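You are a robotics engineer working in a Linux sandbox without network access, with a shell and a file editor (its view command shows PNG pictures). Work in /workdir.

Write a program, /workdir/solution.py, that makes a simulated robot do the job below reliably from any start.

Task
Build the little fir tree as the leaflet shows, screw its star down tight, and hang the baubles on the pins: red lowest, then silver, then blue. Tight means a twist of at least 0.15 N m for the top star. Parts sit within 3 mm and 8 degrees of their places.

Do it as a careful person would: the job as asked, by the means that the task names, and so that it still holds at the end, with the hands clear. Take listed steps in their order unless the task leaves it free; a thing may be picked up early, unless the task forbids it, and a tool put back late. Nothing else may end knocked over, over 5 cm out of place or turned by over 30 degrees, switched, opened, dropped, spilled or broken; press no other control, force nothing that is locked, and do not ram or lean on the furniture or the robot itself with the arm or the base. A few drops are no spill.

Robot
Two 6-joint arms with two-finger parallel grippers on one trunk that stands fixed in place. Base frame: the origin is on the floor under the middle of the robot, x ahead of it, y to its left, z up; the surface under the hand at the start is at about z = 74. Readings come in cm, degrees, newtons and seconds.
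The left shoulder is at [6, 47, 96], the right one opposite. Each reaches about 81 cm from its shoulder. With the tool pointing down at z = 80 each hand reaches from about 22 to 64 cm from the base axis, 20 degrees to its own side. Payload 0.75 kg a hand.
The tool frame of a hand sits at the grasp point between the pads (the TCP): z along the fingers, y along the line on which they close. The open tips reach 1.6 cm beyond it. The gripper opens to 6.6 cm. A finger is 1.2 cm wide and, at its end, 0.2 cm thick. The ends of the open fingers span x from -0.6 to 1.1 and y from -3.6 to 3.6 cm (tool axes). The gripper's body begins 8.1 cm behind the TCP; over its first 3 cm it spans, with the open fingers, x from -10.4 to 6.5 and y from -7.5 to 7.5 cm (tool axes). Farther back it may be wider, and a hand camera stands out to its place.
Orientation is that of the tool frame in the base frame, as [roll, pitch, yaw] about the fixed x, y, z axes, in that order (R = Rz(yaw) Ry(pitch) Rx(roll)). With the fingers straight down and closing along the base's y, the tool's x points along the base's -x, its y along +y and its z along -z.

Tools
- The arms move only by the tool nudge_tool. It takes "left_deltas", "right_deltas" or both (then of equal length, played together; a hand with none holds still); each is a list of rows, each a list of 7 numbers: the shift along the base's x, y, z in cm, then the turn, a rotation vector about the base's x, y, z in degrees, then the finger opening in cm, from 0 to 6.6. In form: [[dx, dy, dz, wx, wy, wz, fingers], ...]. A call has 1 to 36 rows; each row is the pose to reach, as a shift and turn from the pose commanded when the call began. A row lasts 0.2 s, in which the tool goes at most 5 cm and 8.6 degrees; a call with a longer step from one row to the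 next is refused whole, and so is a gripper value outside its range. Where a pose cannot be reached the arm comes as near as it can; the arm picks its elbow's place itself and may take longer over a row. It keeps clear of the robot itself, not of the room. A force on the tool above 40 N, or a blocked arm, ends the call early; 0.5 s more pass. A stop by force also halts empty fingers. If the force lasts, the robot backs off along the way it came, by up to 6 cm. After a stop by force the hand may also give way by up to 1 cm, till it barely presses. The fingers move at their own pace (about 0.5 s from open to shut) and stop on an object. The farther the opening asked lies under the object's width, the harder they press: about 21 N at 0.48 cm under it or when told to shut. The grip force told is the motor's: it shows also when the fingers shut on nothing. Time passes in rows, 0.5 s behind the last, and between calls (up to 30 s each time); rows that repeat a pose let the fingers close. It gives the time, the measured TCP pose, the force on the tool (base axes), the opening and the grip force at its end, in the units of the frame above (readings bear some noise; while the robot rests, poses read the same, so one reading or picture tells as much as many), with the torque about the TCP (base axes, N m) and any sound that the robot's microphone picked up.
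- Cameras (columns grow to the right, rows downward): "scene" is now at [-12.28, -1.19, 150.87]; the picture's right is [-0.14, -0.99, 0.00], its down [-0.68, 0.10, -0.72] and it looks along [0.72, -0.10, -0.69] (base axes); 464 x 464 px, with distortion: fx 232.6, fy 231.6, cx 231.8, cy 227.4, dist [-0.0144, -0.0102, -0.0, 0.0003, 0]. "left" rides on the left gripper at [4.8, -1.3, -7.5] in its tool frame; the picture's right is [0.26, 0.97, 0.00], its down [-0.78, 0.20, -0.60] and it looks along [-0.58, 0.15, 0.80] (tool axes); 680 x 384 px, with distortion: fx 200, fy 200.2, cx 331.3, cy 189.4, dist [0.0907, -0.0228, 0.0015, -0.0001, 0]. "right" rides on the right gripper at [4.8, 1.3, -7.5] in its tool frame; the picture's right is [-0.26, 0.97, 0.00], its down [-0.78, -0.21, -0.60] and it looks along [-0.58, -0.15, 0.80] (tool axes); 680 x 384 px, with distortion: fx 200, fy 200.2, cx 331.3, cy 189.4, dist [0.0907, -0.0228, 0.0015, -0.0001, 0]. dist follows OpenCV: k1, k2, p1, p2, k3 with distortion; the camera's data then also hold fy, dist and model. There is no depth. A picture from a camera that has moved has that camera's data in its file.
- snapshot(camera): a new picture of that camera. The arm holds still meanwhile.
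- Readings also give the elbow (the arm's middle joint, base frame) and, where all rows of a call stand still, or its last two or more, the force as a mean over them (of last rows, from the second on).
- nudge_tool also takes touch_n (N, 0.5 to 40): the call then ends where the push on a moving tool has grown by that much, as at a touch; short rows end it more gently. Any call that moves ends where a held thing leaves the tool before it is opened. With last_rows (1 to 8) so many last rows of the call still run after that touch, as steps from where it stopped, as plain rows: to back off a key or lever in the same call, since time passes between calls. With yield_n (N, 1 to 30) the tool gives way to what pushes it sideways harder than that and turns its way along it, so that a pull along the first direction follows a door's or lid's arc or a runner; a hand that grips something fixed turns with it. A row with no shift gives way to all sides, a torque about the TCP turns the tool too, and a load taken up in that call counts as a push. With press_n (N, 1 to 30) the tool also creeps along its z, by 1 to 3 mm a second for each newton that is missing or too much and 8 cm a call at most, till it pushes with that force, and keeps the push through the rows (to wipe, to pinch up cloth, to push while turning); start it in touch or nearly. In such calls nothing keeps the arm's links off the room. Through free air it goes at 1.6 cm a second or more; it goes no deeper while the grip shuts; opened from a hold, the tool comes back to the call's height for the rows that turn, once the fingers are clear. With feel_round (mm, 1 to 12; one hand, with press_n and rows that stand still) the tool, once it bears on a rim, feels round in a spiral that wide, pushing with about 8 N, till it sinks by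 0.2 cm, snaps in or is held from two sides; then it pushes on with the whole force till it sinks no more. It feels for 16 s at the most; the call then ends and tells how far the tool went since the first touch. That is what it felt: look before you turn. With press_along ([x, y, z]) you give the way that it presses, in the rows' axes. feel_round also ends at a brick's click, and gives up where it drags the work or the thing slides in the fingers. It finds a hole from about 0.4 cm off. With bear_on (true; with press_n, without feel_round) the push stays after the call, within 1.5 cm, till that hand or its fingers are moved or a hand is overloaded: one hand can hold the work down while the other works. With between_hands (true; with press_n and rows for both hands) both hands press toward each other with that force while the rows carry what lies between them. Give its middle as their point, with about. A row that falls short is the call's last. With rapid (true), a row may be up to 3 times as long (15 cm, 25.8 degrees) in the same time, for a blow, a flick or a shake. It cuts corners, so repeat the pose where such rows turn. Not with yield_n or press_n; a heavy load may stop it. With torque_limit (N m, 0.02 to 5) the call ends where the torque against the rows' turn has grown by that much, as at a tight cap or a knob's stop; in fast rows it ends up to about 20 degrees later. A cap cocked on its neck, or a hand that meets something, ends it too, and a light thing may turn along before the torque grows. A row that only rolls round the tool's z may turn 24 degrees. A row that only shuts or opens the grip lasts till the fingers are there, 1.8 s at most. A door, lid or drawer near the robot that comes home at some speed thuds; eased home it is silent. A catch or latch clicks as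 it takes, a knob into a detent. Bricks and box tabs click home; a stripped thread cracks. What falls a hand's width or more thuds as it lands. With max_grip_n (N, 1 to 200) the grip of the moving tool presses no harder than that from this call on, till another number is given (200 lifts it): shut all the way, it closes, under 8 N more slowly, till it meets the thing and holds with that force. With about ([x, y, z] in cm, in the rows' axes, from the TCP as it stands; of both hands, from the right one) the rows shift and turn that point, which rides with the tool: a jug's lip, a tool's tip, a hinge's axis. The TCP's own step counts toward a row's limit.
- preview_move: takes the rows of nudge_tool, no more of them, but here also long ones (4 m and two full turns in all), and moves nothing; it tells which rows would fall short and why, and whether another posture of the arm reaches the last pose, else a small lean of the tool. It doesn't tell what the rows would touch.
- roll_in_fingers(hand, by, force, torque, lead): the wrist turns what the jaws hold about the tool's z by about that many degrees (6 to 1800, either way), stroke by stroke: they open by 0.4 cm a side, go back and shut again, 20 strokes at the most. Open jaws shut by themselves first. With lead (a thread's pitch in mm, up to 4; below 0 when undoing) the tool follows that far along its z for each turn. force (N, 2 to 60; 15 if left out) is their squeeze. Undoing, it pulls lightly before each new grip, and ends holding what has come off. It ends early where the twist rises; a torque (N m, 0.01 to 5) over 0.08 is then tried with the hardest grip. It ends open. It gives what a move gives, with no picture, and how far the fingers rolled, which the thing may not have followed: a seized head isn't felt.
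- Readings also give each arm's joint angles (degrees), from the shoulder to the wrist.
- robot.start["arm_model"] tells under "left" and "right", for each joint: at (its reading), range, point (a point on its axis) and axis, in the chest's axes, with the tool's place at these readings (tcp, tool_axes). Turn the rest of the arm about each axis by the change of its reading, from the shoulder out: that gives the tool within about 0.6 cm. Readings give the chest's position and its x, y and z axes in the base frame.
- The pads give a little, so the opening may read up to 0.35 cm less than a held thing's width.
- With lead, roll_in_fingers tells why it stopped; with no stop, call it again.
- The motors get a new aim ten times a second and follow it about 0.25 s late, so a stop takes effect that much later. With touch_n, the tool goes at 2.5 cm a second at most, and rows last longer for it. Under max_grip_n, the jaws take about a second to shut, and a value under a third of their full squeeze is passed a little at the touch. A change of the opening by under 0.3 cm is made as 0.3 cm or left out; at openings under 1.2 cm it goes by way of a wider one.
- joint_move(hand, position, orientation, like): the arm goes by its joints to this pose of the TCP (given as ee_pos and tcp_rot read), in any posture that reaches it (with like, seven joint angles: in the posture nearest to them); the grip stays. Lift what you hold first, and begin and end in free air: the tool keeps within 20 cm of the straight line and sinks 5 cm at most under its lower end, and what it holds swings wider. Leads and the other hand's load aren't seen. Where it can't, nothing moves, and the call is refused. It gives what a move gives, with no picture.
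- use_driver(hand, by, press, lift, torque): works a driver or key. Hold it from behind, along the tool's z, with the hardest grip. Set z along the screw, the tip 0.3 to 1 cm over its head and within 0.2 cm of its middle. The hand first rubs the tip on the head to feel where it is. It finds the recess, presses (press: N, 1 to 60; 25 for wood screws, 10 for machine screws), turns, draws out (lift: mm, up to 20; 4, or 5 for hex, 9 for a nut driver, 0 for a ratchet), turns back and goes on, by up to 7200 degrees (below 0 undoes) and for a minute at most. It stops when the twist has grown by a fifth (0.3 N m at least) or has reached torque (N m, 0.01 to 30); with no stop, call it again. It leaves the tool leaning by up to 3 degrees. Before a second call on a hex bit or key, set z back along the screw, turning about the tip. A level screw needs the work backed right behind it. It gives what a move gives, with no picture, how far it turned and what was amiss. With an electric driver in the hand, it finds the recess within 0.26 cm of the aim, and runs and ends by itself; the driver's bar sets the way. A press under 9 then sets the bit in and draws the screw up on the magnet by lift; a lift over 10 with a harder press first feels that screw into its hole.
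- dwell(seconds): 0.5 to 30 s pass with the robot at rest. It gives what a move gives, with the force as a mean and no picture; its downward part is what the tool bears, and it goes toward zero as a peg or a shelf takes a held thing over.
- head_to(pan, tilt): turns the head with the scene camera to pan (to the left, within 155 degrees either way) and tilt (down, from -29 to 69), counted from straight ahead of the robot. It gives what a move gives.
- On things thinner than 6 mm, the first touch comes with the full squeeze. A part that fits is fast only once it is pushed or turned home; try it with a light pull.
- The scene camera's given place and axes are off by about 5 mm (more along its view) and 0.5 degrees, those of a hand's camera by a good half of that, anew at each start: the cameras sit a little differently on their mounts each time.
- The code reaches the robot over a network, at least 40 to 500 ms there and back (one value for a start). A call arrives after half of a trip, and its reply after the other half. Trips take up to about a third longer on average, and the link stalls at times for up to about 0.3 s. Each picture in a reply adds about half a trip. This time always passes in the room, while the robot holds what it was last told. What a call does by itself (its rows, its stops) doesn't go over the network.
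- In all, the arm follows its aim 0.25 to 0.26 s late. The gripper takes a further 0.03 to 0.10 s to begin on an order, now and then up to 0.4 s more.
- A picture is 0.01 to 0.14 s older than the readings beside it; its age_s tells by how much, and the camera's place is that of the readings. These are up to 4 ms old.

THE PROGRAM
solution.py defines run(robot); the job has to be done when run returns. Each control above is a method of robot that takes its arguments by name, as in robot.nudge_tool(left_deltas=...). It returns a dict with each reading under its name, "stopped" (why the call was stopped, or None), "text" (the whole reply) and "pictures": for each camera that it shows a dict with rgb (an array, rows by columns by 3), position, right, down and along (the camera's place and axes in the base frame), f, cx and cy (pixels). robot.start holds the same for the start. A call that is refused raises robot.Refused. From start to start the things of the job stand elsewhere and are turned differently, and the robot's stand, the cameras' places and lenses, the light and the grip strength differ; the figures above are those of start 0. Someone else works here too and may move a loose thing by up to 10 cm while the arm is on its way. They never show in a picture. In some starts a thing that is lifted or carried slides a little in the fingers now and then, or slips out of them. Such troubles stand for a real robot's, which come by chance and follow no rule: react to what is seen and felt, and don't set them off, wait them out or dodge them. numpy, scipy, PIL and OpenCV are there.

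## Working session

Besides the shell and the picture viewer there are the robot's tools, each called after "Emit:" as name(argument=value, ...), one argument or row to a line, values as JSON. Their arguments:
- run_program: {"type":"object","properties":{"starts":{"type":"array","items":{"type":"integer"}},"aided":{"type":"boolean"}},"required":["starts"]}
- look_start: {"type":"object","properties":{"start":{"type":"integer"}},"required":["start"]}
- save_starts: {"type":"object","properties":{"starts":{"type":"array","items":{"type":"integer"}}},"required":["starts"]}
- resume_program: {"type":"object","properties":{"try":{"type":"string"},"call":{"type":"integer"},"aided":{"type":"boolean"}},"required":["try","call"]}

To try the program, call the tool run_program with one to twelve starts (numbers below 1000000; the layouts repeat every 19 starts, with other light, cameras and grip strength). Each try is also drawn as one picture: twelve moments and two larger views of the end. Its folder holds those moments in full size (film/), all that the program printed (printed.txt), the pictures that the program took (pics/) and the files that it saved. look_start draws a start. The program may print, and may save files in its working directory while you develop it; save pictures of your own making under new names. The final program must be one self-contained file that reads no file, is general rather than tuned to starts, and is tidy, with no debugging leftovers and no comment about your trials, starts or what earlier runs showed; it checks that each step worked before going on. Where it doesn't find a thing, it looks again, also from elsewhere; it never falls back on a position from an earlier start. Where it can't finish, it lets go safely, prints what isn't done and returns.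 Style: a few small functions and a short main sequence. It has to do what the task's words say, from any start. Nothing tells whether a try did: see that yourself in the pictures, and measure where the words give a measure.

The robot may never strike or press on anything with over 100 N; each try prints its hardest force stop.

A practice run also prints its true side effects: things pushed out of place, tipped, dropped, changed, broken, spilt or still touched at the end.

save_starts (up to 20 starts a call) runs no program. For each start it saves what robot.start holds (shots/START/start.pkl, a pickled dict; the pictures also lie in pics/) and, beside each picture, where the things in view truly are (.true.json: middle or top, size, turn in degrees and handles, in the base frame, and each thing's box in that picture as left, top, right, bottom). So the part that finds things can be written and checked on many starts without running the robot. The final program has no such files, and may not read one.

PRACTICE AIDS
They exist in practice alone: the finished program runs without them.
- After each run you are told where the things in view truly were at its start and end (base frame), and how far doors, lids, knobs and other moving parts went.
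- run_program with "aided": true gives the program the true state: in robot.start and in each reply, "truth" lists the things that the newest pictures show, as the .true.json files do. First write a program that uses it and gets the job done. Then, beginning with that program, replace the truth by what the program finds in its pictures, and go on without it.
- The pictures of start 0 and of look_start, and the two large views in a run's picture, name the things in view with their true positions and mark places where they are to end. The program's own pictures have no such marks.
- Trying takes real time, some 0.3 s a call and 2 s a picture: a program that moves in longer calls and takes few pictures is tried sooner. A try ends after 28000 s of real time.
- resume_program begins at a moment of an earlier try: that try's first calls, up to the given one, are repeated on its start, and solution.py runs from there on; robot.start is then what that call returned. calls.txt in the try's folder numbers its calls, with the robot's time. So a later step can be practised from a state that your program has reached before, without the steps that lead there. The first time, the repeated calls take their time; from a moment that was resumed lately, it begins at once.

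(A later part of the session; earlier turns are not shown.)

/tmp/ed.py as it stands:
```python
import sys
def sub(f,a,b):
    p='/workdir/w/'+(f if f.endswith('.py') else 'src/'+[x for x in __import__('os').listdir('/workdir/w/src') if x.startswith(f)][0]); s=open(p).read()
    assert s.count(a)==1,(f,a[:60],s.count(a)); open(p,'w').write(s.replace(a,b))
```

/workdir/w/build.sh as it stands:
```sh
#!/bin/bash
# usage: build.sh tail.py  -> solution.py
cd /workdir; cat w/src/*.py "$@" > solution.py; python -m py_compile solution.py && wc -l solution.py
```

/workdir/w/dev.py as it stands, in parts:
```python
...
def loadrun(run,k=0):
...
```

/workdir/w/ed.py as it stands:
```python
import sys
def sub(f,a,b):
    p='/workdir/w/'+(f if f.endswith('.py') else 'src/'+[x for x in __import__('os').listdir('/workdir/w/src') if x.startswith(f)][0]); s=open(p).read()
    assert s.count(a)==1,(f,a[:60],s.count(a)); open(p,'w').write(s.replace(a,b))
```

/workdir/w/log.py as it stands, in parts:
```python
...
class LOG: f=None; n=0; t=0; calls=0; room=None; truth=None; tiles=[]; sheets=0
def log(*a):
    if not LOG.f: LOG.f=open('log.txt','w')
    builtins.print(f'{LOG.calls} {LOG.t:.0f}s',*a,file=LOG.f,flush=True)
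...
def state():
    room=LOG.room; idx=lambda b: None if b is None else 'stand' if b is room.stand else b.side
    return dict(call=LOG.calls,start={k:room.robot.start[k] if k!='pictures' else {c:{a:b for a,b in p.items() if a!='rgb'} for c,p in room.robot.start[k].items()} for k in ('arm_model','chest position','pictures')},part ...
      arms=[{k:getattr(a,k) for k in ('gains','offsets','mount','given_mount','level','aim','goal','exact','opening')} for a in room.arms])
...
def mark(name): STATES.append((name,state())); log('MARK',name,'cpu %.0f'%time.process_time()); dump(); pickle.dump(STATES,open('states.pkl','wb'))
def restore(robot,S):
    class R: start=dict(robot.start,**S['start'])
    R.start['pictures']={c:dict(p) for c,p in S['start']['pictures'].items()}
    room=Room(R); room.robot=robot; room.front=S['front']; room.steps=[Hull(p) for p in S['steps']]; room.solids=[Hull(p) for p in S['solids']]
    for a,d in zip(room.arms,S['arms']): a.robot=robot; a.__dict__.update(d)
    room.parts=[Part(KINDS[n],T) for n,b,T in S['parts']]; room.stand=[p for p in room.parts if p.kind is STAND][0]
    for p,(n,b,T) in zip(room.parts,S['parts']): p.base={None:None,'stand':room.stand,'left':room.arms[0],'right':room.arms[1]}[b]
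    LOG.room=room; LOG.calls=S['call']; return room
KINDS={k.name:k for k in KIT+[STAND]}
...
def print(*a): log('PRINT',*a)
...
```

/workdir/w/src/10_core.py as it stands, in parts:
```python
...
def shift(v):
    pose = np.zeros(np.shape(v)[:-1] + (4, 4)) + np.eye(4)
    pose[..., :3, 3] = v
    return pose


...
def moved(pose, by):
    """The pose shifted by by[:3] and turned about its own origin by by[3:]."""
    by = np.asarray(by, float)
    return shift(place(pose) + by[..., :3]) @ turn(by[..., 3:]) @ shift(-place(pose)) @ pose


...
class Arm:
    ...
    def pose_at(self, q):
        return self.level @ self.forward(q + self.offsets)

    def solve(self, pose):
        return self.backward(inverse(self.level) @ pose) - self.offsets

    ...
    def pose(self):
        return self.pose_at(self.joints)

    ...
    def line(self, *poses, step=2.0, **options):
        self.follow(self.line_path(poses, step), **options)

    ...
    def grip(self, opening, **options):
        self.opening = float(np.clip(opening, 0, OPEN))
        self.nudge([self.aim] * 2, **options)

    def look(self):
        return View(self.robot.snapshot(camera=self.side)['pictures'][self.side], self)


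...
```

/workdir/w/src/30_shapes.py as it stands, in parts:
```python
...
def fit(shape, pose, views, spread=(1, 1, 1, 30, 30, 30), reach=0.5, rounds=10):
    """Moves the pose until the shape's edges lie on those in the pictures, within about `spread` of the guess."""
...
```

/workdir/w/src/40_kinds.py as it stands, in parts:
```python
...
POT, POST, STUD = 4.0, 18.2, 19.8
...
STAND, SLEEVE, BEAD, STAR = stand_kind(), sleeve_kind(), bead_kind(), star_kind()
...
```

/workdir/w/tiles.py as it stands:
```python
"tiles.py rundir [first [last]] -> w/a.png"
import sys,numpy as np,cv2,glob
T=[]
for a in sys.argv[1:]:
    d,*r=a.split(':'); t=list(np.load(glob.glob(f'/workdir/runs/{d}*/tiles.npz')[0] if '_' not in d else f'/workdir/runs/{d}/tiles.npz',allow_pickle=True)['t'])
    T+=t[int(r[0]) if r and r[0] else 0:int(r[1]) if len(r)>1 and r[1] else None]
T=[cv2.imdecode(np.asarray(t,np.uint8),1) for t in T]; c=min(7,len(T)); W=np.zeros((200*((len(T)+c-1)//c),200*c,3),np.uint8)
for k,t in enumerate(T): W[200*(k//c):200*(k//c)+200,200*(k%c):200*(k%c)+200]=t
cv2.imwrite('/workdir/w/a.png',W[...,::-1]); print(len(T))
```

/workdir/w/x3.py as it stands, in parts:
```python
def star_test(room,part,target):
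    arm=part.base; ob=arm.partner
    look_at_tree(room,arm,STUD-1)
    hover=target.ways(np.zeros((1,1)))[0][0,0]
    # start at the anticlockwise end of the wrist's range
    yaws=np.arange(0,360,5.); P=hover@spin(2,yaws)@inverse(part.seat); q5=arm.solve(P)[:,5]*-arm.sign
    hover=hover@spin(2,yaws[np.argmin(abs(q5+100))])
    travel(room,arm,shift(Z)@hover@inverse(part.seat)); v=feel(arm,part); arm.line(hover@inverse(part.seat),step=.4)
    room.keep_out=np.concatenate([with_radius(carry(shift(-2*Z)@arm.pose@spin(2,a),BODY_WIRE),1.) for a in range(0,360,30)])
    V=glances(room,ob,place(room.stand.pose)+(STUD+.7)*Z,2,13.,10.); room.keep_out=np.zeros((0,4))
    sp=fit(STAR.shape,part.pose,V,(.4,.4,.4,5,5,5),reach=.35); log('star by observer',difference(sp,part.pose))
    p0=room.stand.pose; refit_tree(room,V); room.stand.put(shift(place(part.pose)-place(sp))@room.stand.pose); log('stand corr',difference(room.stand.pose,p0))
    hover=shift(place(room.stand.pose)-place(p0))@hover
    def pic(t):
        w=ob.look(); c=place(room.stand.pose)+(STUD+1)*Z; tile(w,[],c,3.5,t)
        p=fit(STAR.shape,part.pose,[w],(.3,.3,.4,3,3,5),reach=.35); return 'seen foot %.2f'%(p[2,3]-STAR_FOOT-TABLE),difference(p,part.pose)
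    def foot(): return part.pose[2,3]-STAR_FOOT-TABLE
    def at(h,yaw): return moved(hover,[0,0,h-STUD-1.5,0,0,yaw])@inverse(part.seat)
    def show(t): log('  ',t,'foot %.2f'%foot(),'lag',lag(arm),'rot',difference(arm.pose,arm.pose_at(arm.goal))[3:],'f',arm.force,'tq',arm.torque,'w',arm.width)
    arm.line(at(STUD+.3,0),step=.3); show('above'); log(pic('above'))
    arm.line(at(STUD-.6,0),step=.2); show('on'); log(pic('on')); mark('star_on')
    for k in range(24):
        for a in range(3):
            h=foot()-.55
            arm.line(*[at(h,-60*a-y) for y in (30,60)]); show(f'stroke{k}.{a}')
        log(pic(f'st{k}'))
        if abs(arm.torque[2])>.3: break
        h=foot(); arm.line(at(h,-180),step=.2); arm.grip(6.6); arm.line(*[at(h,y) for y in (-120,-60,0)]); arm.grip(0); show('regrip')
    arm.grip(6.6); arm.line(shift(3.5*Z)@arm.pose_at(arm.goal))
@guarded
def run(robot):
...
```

```bash
cd /workdir; sed -n 1,62p runs/021_start22/log.txt | cut -c1-175; python w/tiles.py 021_start22:0:21
```

```text
428 909s refit star True 0.71 [ 35.28 -28.89  75.6 ] [ 0.01 -0.02 -0.06 -0.27 -0.06 -0.34]
428 909s refit silver bauble True 0.52 [ 37.38 -34.05  76.03] [-0.02  0.   -0.08  0.8   0.81  3.09]
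432 919s closed star right 2.34 [0.23 0.12 0.14]
434 921s held star 1 0.38 [-0.06  0.01  0.19  0.09 -1.92  0.38]
434 921s handover
440 937s held star 1 0.29 [-0.11 -0.06  0.07  2.25  1.52 -4.14]
444 946s closed star left 0.7 [-0.02  0.03 -0.14]
447 950s held star 1 0.25 [ 0.16  0.02 -0.36  0.06  2.19 -0.18]
448 956s way cost 0.00
448 956s MARK heldstar cpu 8
452 964s held star 2 0.35 [-0.06 -0.01  0.04 -0.01  0.48 -0.22]
452 964s tree True [0.33 0.33] [36.49  5.28 74.07] -40.4 [-0.01  0.    0.07 -0.05]
454 971s held star 1 0.21 [-0.06 -0.    0.09  0.19  1.99 -0.02]
459 985s star by observer [ 0.03 -0.03 -0.21 -0.07 -0.53  0.11]
459 985s tree True [0.3 0.3] [36.54  5.1  73.96] -40.4 [ 0.05 -0.18 -0.12 -0.07]
459 985s stand corr [ 0.03 -0.14  0.1   0.    0.   -0.07]
460 987s    above foot 20.41 lag [0.04 0.03 0.14] rot [-0.19 -0.2   0.02] f [ 0.5 -0.4  1.8] tq [ 0.04  0.04 -0.02] w 0.7
461 987s ('seen foot 20.20', array([ 0.08, -0.07, -0.21, -0.01, -0.5 ,  0.18]))
462 989s    on foot 19.99 lag [ 0.03 -0.06  0.62] rot [-0.75 -0.35 -0.08] f [ 0.3 -0.1  9.5] tq [ 0.15  0.1  -0.02] w 0.7
463 989s ('seen foot 19.80', array([ 0.07, -0.07, -0.19,  0.09, -0.39,  0.33]))
463 989s MARK star_on cpu 12
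464 992s    stroke0.0 foot 20.02 lag [-0.23 -0.14  0.41] rot [-0.52 -0.02 -0.06] f [ 2.6 -3.8  2.7] tq [0.07 0.03 0.04] w 0.7
465 996s    stroke0.1 foot 20.01 lag [-0.2  -0.04  0.37] rot [-0.3  -0.01 -0.02] f [-2.3  2.7  3.2] tq [0.05 0.01 0.02] w 0.7
466 998s    stroke0.2 foot 20.02 lag [-0.25 -0.11  0.39] rot [-0.36 -0.26  0.22] f [-4.5  5.1  4.1] tq [ 0.07 -0.03  0.04] w 0.7
467 998s ('seen foot 19.87', array([ 0.05, -0.07, -0.15, -0.18, -0.13, -0.29]))
469 1001s   !! nudge_tool None ['heard: thud, thud']
471 1010s    regrip foot 20.11 lag [-0.08  0.05 -0.08] rot [0.07 0.09 0.13] f [-1.3  0.9 -0.2] tq [0.03 0.   0.03] w 0.0
472 1013s    stroke1.0 foot 19.86 lag [-0.14 -0.05  0.13] rot [-0.12 -0.03  0.18] f [ 1.6 -3.4 -0.8] tq [-0.03 -0.01  0.02] w 0.0
473 1016s    stroke1.1 foot 19.50 lag [-0.16 -0.03  0.02] rot [0.17 0.13 0.07] f [-2.5  2.6 -0.2] tq [-0.01 -0.11 -0.01] w 0.0
474 1019s    stroke1.2 foot 19.05 lag [-0.15 -0.06 -0.07] rot [ 0.14 -0.02 -0.11] f [-1.7  3.9 -1.6] tq [-0.02 -0.07  0.  ] w 0.0
475 1019s ('seen foot 19.29', array([ 0.07, -0.03,  0.23, -0.18,  0.09,  0.03]))
479 1030s    regrip foot 19.20 lag [-0.05  0.03 -0.02] rot [-0.06  0.09  0.01] f [0.  1.1 0.4] tq [ 0.03  0.04 -0.03] w 0.0
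480 1034s    stroke2.0 foot 18.92 lag [-0.11  0.01  0.1 ] rot [-0.19  0.1   0.17] f [ 2.3 -3.  -1.1] tq [-0.01 -0.02 -0.02] w 0.0
481 1036s    stroke2.1 foot 18.59 lag [-0.1   0.04  0.05] rot [0.07 0.11 0.06] f [-2.   2.5  0. ] tq [ 0.02 -0.01  0.01] w 0.0
482 1040s    stroke2.2 foot 18.20 lag [-0.21 -0.   -0.01] rot [ 0.06  0.06 -0.11] f [-3.   3.7 -0.3] tq [-0.02 -0.08  0.01] w 0.0
483 1040s ('seen foot 18.18', array([ 0.04, -0.04, -0.02, -0.08, -0.1 ,  0.53]))
487 1051s    regrip foot 18.28 lag [-0.    0.1  -0.09] rot [-0.    0.15  0.32] f [-0.7  2.5 -0.3] tq [-0.04 -0.04  0.02] w 0.0
488 1054s    stroke3.0 foot 18.18 lag [-0.12 -0.11  0.27] rot [-0.08 -0.24  0.1 ] f [ 2.8 -3.2  0.5] tq [0.07 0.06 0.01] w 0.0
489 1057s    stroke3.1 foot 18.09 lag [-0.37 -0.14  0.29] rot [-0.21 -0.08 -0.01] f [-3.8  3.3  2.5] tq [-0.09 -0.03  0.06] w 0.0
490 1060s    stroke3.2 foot 17.90 lag [-0.46 -0.23  0.19] rot [-0.03  0.27 -0.25] f [-3.1  2.6  4.9] tq [0.1  0.04 0.  ] w 0.0
491 1060s ('seen foot 17.87', array([-0.04,  0.01, -0.03,  0.03,  0.14, -0.04]))
495 1071s    regrip foot 17.97 lag [-0.17 -0.05 -0.1 ] rot [0.06 0.22 0.1 ] f [-2.5  3.9  1.6] tq [-0.03 -0.04  0.01] w 0.49
496 1074s    stroke4.0 foot 17.95 lag [0.25 0.24 0.36] rot [-0.03 -0.39  1.37] f [ 2.1 -1.5  1.2] tq [0.08 0.05 0.08] w 0.49
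497 1077s    stroke4.1 foot 17.91 lag [0.58 0.39 0.34] rot [-0.34 -0.34  1.38] f [-0.7  3.1  2.6] tq [-0.06 -0.17  0.08] w 0.49
498 1080s    stroke4.2 foot 17.91 lag [0.51 0.1  0.38] rot [-0.58 -0.5   1.43] f [0.7 0.2 2. ] tq [-0.06 -0.09  0.09] w 0.52
499 1080s ('seen foot 17.99', array([ 0.  ,  0.02,  0.09,  0.03,  0.05, -0.28]))
503 1092s    regrip foot 18.03 lag [-0.06  0.01 -0.05] rot [-0.15  0.15  0.18] f [-1.1  1.2  0. ] tq [ 0.02  0.03 -0.04] w 0.52
504 1095s    stroke5.0 foot 17.93 lag [-0.15 -0.    0.28] rot [-0.59 -0.22  0.3 ] f [ 2.  -3.1  2. ] tq [0.1  0.03 0.01] w 0.49
505 1098s    stroke5.1 foot 17.90 lag [-0.11 -0.03  0.35] rot [-0.31 -0.12  0.47] f [-2.1  0.8  1.6] tq [-0.05 -0.01  0.05] w 0.49
506 1101s    stroke5.2 foot 17.90 lag [-0.19 -0.14  0.38] rot [-0.38 -0.11  0.29] f [-2.3  3.   3.9] tq [-0.03 -0.01  0.03] w 0.49
507 1101s ('seen foot 17.93', array([ 0.02, -0.01,  0.03, -0.1 , -0.1 ,  0.11]))
511 1113s    regrip foot 18.19 lag [-0.03 -0.04  0.12] rot [-0.07  0.09  0.01] f [-0.6  0.9  0.1] tq [0.01 0.03 0.04] w 0.0
512 1116s    stroke6.0 foot 18.19 lag [-0.14 -0.11  0.38] rot [-0.54 -0.44  0.13] f [ 2.6 -4.6  1.5] tq [0.04 0.03 0.01] w 0.0
513 1119s    stroke6.1 foot 18.19 lag [-0.18 -0.04  0.38] rot [-0.3  -0.11  0.19] f [-3.3  2.1  1.8] tq [-0.05 -0.02  0.  ] w 0.0
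514 1122s    stroke6.2 foot 18.17 lag [-0.19 -0.1   0.36] rot [-0.23 -0.09  0.01] f [-4.5  4.5  4.4] tq [ 0.01 -0.06  0.04] w 0.0
515 1122s ('seen foot 18.26', array([ 0.05, -0.02,  0.09, -0.14, -0.14,  0.25]))
519 1134s    regrip foot 18.19 lag [-0.08  0.01 -0.15] rot [0.21 0.23 0.04] f [-0.6  0.8  0.3] tq [ 0.03 -0.02 -0.03] w 0.0
520 1137s    stroke7.0 foot 18.20 lag [-0.12 -0.14  0.39] rot [-0.39 -0.26 -0.04] f [ 1.9 -2.4  2.9] tq [0.07 0.02 0.  ] w 0.0
521 1140s    stroke7.1 foot 18.16 lag [-0.16 -0.05  0.33] rot [-0.4  -0.15  0.38] f [-2.   2.5  2.6] tq [-0.04 -0.07 -0.01] w 0.0
522 1143s    stroke7.2 foot 18.18 lag [-0.29 -0.08  0.4 ] rot [-0.3  -0.02 -0.1 ] f [-4.2  4.1  3.5] tq [ 0.02 -0.06 -0.03] w 0.0
523 1143s ('seen foot 18.28', array([ 0.08, -0.05,  0.1 , -0.22, -0.15,  0.68]))
527 1154s    regrip foot 18.23 lag [-0.07  0.12 -0.12] rot [-0.01  0.3   0.21] f [-1.2  0.4 -0.5] tq [ 0.08 -0.04  0.01] w 0.0
21
```

View /workdir/w/a.png

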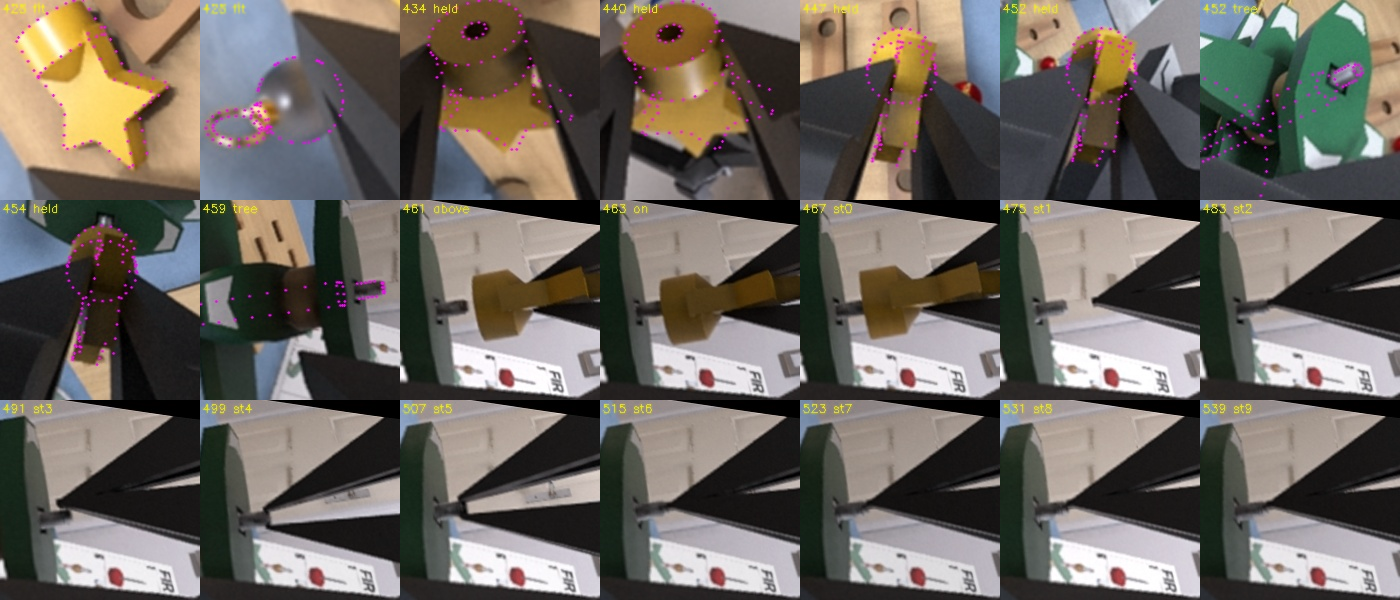

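```bash
cd /workdir; python - <<'EOF'
s=open('/workdir/w/x3.py').read()
a=s.index("    arm.line(at(STUD+.3,0)"); b=s.index('@guarded')
s=s[:a].replace("q5+100","q5-150")+'''    arm.line(at(STUD+.3,0),step=.3); show('above'); log(pic('above'),arm.joints)
    h0=STUD+(part.pose[2,3]-fit(STAR.shape,part.pose,[ob.look()],(.3,.3,.4,3,3,5),reach=.35)[2,3])*0
    arm.line(at(STUD-.4,0),step=.2); show('on'); log(pic('on')); mark('star_on'); f0=foot()
    ph=np.linspace(0,2*np.pi,9)
    for r in (.08,.14,.2,.26,.32):
        arm.line(*[shift([r*np.cos(p),r*np.sin(p),0])@at(STUD-.4,0) for p in ph]); show(f'wiggle {r}')
        if foot()<f0-.12: break
    arm.line(at(STUD-.5,0)); show('centre'); log(pic('wig')); mark('wiggled')
    for y in range(30,301,30):
        arm.line(at(foot()-.5,-y)); show(f'turn {y}')
    log(pic('turned'),arm.joints); h=foot()
    arm.line(at(h,-300),step=.2); show('rest'); arm.line(at(h+.5,-300),step=.2); show('pull'); log(pic('pull')); mark('pulled')
    if foot()>h+.25: return
    arm.line(at(h,-300),step=.2)
    for k in range(20):
        h=foot(); arm.line(at(h,-300),step=.2); arm.grip(6.6); arm.line(*[at(h,y) for y in (-240,-180,-120)]); arm.grip(0)
        if arm.width<.5: return
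        for y in (-210,-300):
            y0=y+90; arm.line(*[at(foot()-.1,y0-d) for d in (45,90)]); show(f'stroke{k} {y}')
        log(pic(f'st{k}')[0])
        if abs(arm.torque[2])>.3: break
    arm.grip(6.6); arm.line(shift(3.5*Z)@arm.pose_at(arm.goal))
'''+s[b:]
open('/workdir/w/x3.py','w').write(s)
EOF
grep -n "q5" w/x3.py | cut -c1-200; w/build.sh w/log.py w/x3.py; python - <<'EOF'
exec(open('/workdir/w/dev.py').read())
room=loadrun('021_start22','star_on'); a=room.arms[0]; T=a.pose_at(a.goal); print(a.goal, a.solve(moved(T,[0,0,0,0,0,-30])))
EOF
```

```text
6:    yaws=np.arange(0,360,5.); P=hover@spin(2,yaws)@inverse(part.seat); q5=arm.solve(P)[:,5]*-arm.sign
7:    hover=hover@spin(2,yaws[np.argmin(abs(q5-150))])
1914 solution.pyTraceback (most recent call last):
  File "<stdin>", line 2, in <module>
  File "<string>", line 45, in loadrun
  File "/workdir/w/src/50_world.py", line 32, in __init__
    self.robot, self.arms = robot, [Arm(robot, 'left'), Arm(robot, 'right')]
                                                        ~~~^^^^^^^^^^^^^^^^
  File "/workdir/w/src/10_core.py", line 149, in __init__
    self.given_mount = inverse(self.reading) @ camera_pose(robot.start['pictures'][side])
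                                                           ~~~~~~~~~~~~~~~~~~~~~~~^^^^^^
KeyError: 'right'
```

```bash
cd /workdir; sed -i 's/q5-150/q5+150/' w/x3.py; python - <<'EOF'
exec(open('/workdir/w/ed.py').read())
sub('log.py',"start={k:room.robot.start[k] if","start=getattr(LOG,'start',None) or {k:room.robot.start[k] if")
sub('log.py',"LOG.room=room; LOG.calls=S['call']; return room","LOG.room=room; LOG.calls=S['call']; LOG.start=S['start']; return room")
EOF
w/build.sh w/log.py w/x3.py
```

```text
1914 solution.py
```

Emit:
resume_program(
  try="019_start22",
  call=423,
)

```text
start 22: the program ran to its end; ended at 1151 s after 110 calls; force stops 0; side effects: none; picture: runs/022_start22/film.png
truly, at the start (base frame, cm): tree stand middle [43.0, 9.9, 83.9], turned 0.0 degrees; trunk sleeve middle [40.1, -5.1, 75.5], turned -5.0 degrees; longest bough middle [42.7, 35.2, 76.2], turned -99.0 degrees; spacer bead middle [47.4, -28.6, 75.7], turned -70.0 degrees; long bough middle [53.5, 33.4, 76.2], turned -99.0 degrees; spacer bead middle [44.9, -13.6, 75.7], turned 86.0 degrees; medium bough middle [38.8, 43.3, 76.0], turned 86.0 degrees; spacer bead middle [29.8, -27.3, 75.7], turned 150.0 degrees; short bough middle [48.1, 34.3, 76.1], turned -99.0 degrees; spacer bead middle [31.6, -34.9, 75.3], turned 7.0 degrees; shortest bough middle [31.8, 36.9, 76.1], turned -99.0 degrees; red ring bauble middle [29.8, -18.4, 77.1], turned 149.0 degrees; red ring bauble middle [51.6, -33.8, 77.1], turned 177.0 degrees; silver ring bauble middle [37.9, -34.0, 77.1], turned -49.0 degrees; silver ring bauble middle [46.3, -33.1, 77.1], turned -8.0 degrees; blue ring bauble middle [59.5, -21.2, 77.1], turned -180.0 degrees
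truly, at the end (base frame, cm): tree stand middle [37.0, 5.4, 83.9], turned 179.0 degrees; longest bough middle [37.0, 5.3, 81.2], turned 179.0 degrees; long bough middle [37.0, 5.3, 84.0], turned -90.0 degrees; medium bough middle [37.0, 5.3, 86.8], turned 179.0 degrees; short bough middle [37.0, 5.3, 89.5], turned -92.0 degrees; shortest bough middle [36.9, 5.4, 92.3], turned -3.0 degrees; red ring bauble middle [29.8, -18.4, 77.1], turned 149.0 degrees; silver ring bauble middle [37.9, -34.0, 77.1], turned -49.0 degrees; blue ring bauble middle [59.5, -21.2, 77.1], turned -180.0 degrees; blue ring bauble middle [54.7, -18.5, 77.1], turned 29.0 degrees; top star middle [36.9, 5.4, 95.3], turned 160.0 degrees; parts board middle [44.5, -21.0, 74.8], turned -90.0 degrees; tree leaflet middle [70.9, 15.1, 87.3], turned -90.0 degrees; parts board middle [42.7, 35.2, 74.8], turned -99.0 degrees
```

```bash
cd /workdir; sed -n '13,90p' runs/022_start22/log.txt | cut -c1-150
```

```text
454 969s held star 1 0.16 [-0.06  0.01 -0.12 -0.12  2.66  0.16]
459 980s star by observer [ 0.05 -0.19 -0.12  0.93 -0.29  0.37]
459 980s tree True [0.36 0.36] [36.53  5.17 73.82] -40.5 [ 0.02 -0.04 -0.14 -0.05]
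459 980s stand corr [-0.02  0.14 -0.02  0.    0.   -0.05]
460 983s    above foot 20.31 lag [-0.08 -0.04  0.27] rot [-0.31 -0.24 -0.03] f [ 3.4 -4.5  1.2] tq [0.06 0.02 0.02] w 0.73
461 983s ('seen foot 20.15', array([ 0.08, -0.1 , -0.16,  0.2 ,  0.08,  0.52])) [ 53.43  36.17  51.7    0.81  94.24 152.3 ]
463 985s    on foot 19.87 lag [-0.03 -0.07  0.53] rot [-0.31 -0.24  0.03] f [ 1.3 -1.4  0.9] tq [0.09 0.04 0.02] w 0.73
464 985s ('seen foot 19.65', array([ 0.04, -0.1 , -0.23,  0.11,  0.02,  0.19]))
464 985s MARK star_on cpu 11
465 987s    wiggle 0.08 foot 19.41 lag [-0.13 -0.07  0.07] rot [-0.24 -0.03 -0.01] f [ 4.6 -5.3  0.4] tq [ 0.07 -0.03  0.02] w 0.73
466 988s    centre foot 19.13 lag [-0.03 -0.07 -0.11] rot [-0.32 -0.14 -0.05] f [ 1.7 -3.5  8.2] tq [-0.14  0.02 -0.03] w 0.73
467 988s ('seen foot 18.99', array([ 0.1 , -0.11, -0.14,  0.24, -0.07,  0.43]))
467 988s MARK wiggled cpu 11
468 990s    turn 30 foot 19.13 lag [ 0.01 -0.08  0.56] rot [-0.7  -0.4   0.37] f [ 2.6 -4.7  3.2] tq [0.04 0.07 0.06] w 0.73
469 992s    turn 60 foot 19.14 lag [ 0.01 -0.03  0.57] rot [-0.73 -0.33  0.11] f [ 3.2 -3.4  3.4] tq [0.03 0.06 0.05] w 0.73
470 994s    turn 90 foot 19.14 lag [ 0.03 -0.06  0.56] rot [-0.83 -0.26  0.22] f [ 3.5 -4.3  3.6] tq [0.04 0.01 0.  ] w 0.73
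471 996s    turn 120 foot 19.13 lag [ 0.01 -0.09  0.55] rot [-0.79 -0.45  0.32] f [ 2.2 -5.   2.4] tq [0.05 0.04 0.02] w 0.73
472 998s    turn 150 foot 19.12 lag [ 0.   -0.13  0.55] rot [-0.62 -0.38  0.36] f [ 0.4 -0.6  4.2] tq [ 0.08  0.   -0.02] w 0.73
473 999s    turn 180 foot 19.13 lag [-0.04 -0.12  0.57] rot [-0.54 -0.47  0.44] f [-0.1  1.6  5.9] tq [0.11 0.01 0.07] w 0.73
474 1001s    turn 210 foot 19.11 lag [-0.07 -0.12  0.54] rot [-0.5  -0.55  0.16] f [-2.7  3.4  6.6] tq [ 0.09 -0.08  0.06] w 0.73
475 1003s    turn 240 foot 19.10 lag [-0.08 -0.1   0.54] rot [-0.48 -0.59  0.21] f [-2.7  3.3  5.6] tq [ 0.05 -0.11  0.01] w 0.73
476 1005s    turn 270 foot 19.10 lag [-0.07 -0.06  0.56] rot [-0.7  -0.54  0.31] f [-3.4  4.   5.4] tq [-0.07 -0.11  0.05] w 0.73
477 1007s    turn 300 foot 19.01 lag [-0.1  -0.1   0.47] rot [-0.54 -0.35  0.4 ] f [-3.3  4.5  4. ] tq [-0.13 -0.15  0.04] w 0.73
478 1007s ('seen foot 18.98', array([ 0.15, -0.13, -0.04,  0.21,  0.54, -0.23])) [  51.82   36.29   53.95    5.07   91.95 -148.68]
479 1008s    rest foot 19.02 lag [-0.14 -0.05  0.06] rot [0.07 0.06 0.13] f [ 0.7 -0.5 -3.1] tq [-0.04  0.   -0.04] w 0.73
480 1009s    pull foot 19.13 lag [-0.2   0.09 -0.33] rot [0.37 0.26 0.15] f [-3.3  3.  -9.8] tq [-0.09 -0.03  0.  ] w 0.73
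481 1009s ('seen foot 19.09', array([ 0.13, -0.14, -0.04, -0.27, -0.1 , -0.18]))
481 1009s MARK pulled cpu 11
487 1026s    stroke0 -210 foot 18.97 lag [ 0.1  -0.01  0.12] rot [-0.39 -0.28  0.53] f [-0.2  1.4  1.2] tq [-0.02 -0.07  0.02] w 0.7
488 1030s    stroke0 -300 foot 18.99 lag [ 0.08 -0.11  0.18] rot [-0.62 -0.3   0.42] f [-1.2  1.1  0.7] tq [-0.09 -0.01  0.05] w 0.7
489 1030s seen foot 18.93
494 1046s    stroke1 -210 foot 18.93 lag [0.11 0.04 0.14] rot [-0.3  -0.33  0.72] f [-0.5  2.5  1.4] tq [-0.17 -0.05  0.03] w 0.7
495 1050s    stroke1 -300 foot 18.94 lag [ 0.03 -0.09  0.17] rot [-0.57 -0.44  0.49] f [-1.3  1.1  0.9] tq [-0.09 -0.01  0.05] w 0.7
496 1050s seen foot 18.87
501 1065s    stroke2 -210 foot 18.86 lag [ 0.05 -0.05  0.12] rot [-0.34 -0.41  0.42] f [-2.   2.4  1.9] tq [ 0.04 -0.07  0.  ] w 0.7
502 1069s    stroke2 -300 foot 18.85 lag [ 0.02 -0.15  0.14] rot [-0.53 -0.35  0.4 ] f [0.  0.1 2.8] tq [-0.09 -0.01  0.01] w 0.7
503 1069s seen foot 18.78
508 1085s    stroke3 -210 foot 18.80 lag [-0.03 -0.03  0.11] rot [-0.49 -0.25  0.59] f [-1.3  1.2  1.4] tq [0.06 0.   0.04] w 0.7
509 1089s    stroke3 -300 foot 18.81 lag [-0.03 -0.2   0.17] rot [-0.44 -0.38  0.19] f [-0.5  1.2  2. ] tq [0. 0. 0.] w 0.7
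510 1089s seen foot 18.77
515 1104s    stroke4 -210 foot 18.74 lag [-0.03 -0.05  0.13] rot [-0.27 -0.23  0.49] f [-2.9  2.2  0.3] tq [-0.15 -0.09  0.05] w 0.7
516 1109s    stroke4 -300 foot 18.74 lag [-0.09 -0.21  0.16] rot [-0.48 -0.47  0.17] f [-0.4 -0.9  1.9] tq [-0.11  0.13  0.04] w 0.7
517 1109s seen foot 18.72
522 1124s    stroke5 -210 foot 18.71 lag [-0.14 -0.14  0.12] rot [-0.31 -0.09  0.18] f [-2.6  1.2  0.8] tq [ 0.04 -0.1   0.06] w 0.7
523 1128s    stroke5 -300 foot 18.68 lag [-0.27 -0.25  0.13] rot [-0.42 -0.31  0.47] f [-1.7  0.9  0.5] tq [-0.15  0.12  0.1 ] w 0.7
524 1128s seen foot 18.65
529 1144s    stroke6 -210 foot 18.73 lag [-0.03  0.    0.17] rot [-0.17  0.06  2.16] f [-3.   2.4 -0.3] tq [-0.23 -0.08  0.3 ] w 0.73
530 1148s    stroke6 -300 foot 18.72 lag [ 0.01 -0.05  0.15] rot [-0.12 -0.33  2.57] f [-2.3  2.7  1.3] tq [-0.15 -0.12  0.38] w 0.73
531 1148s seen foot 18.64
533 1151s MARK star cpu 12
```

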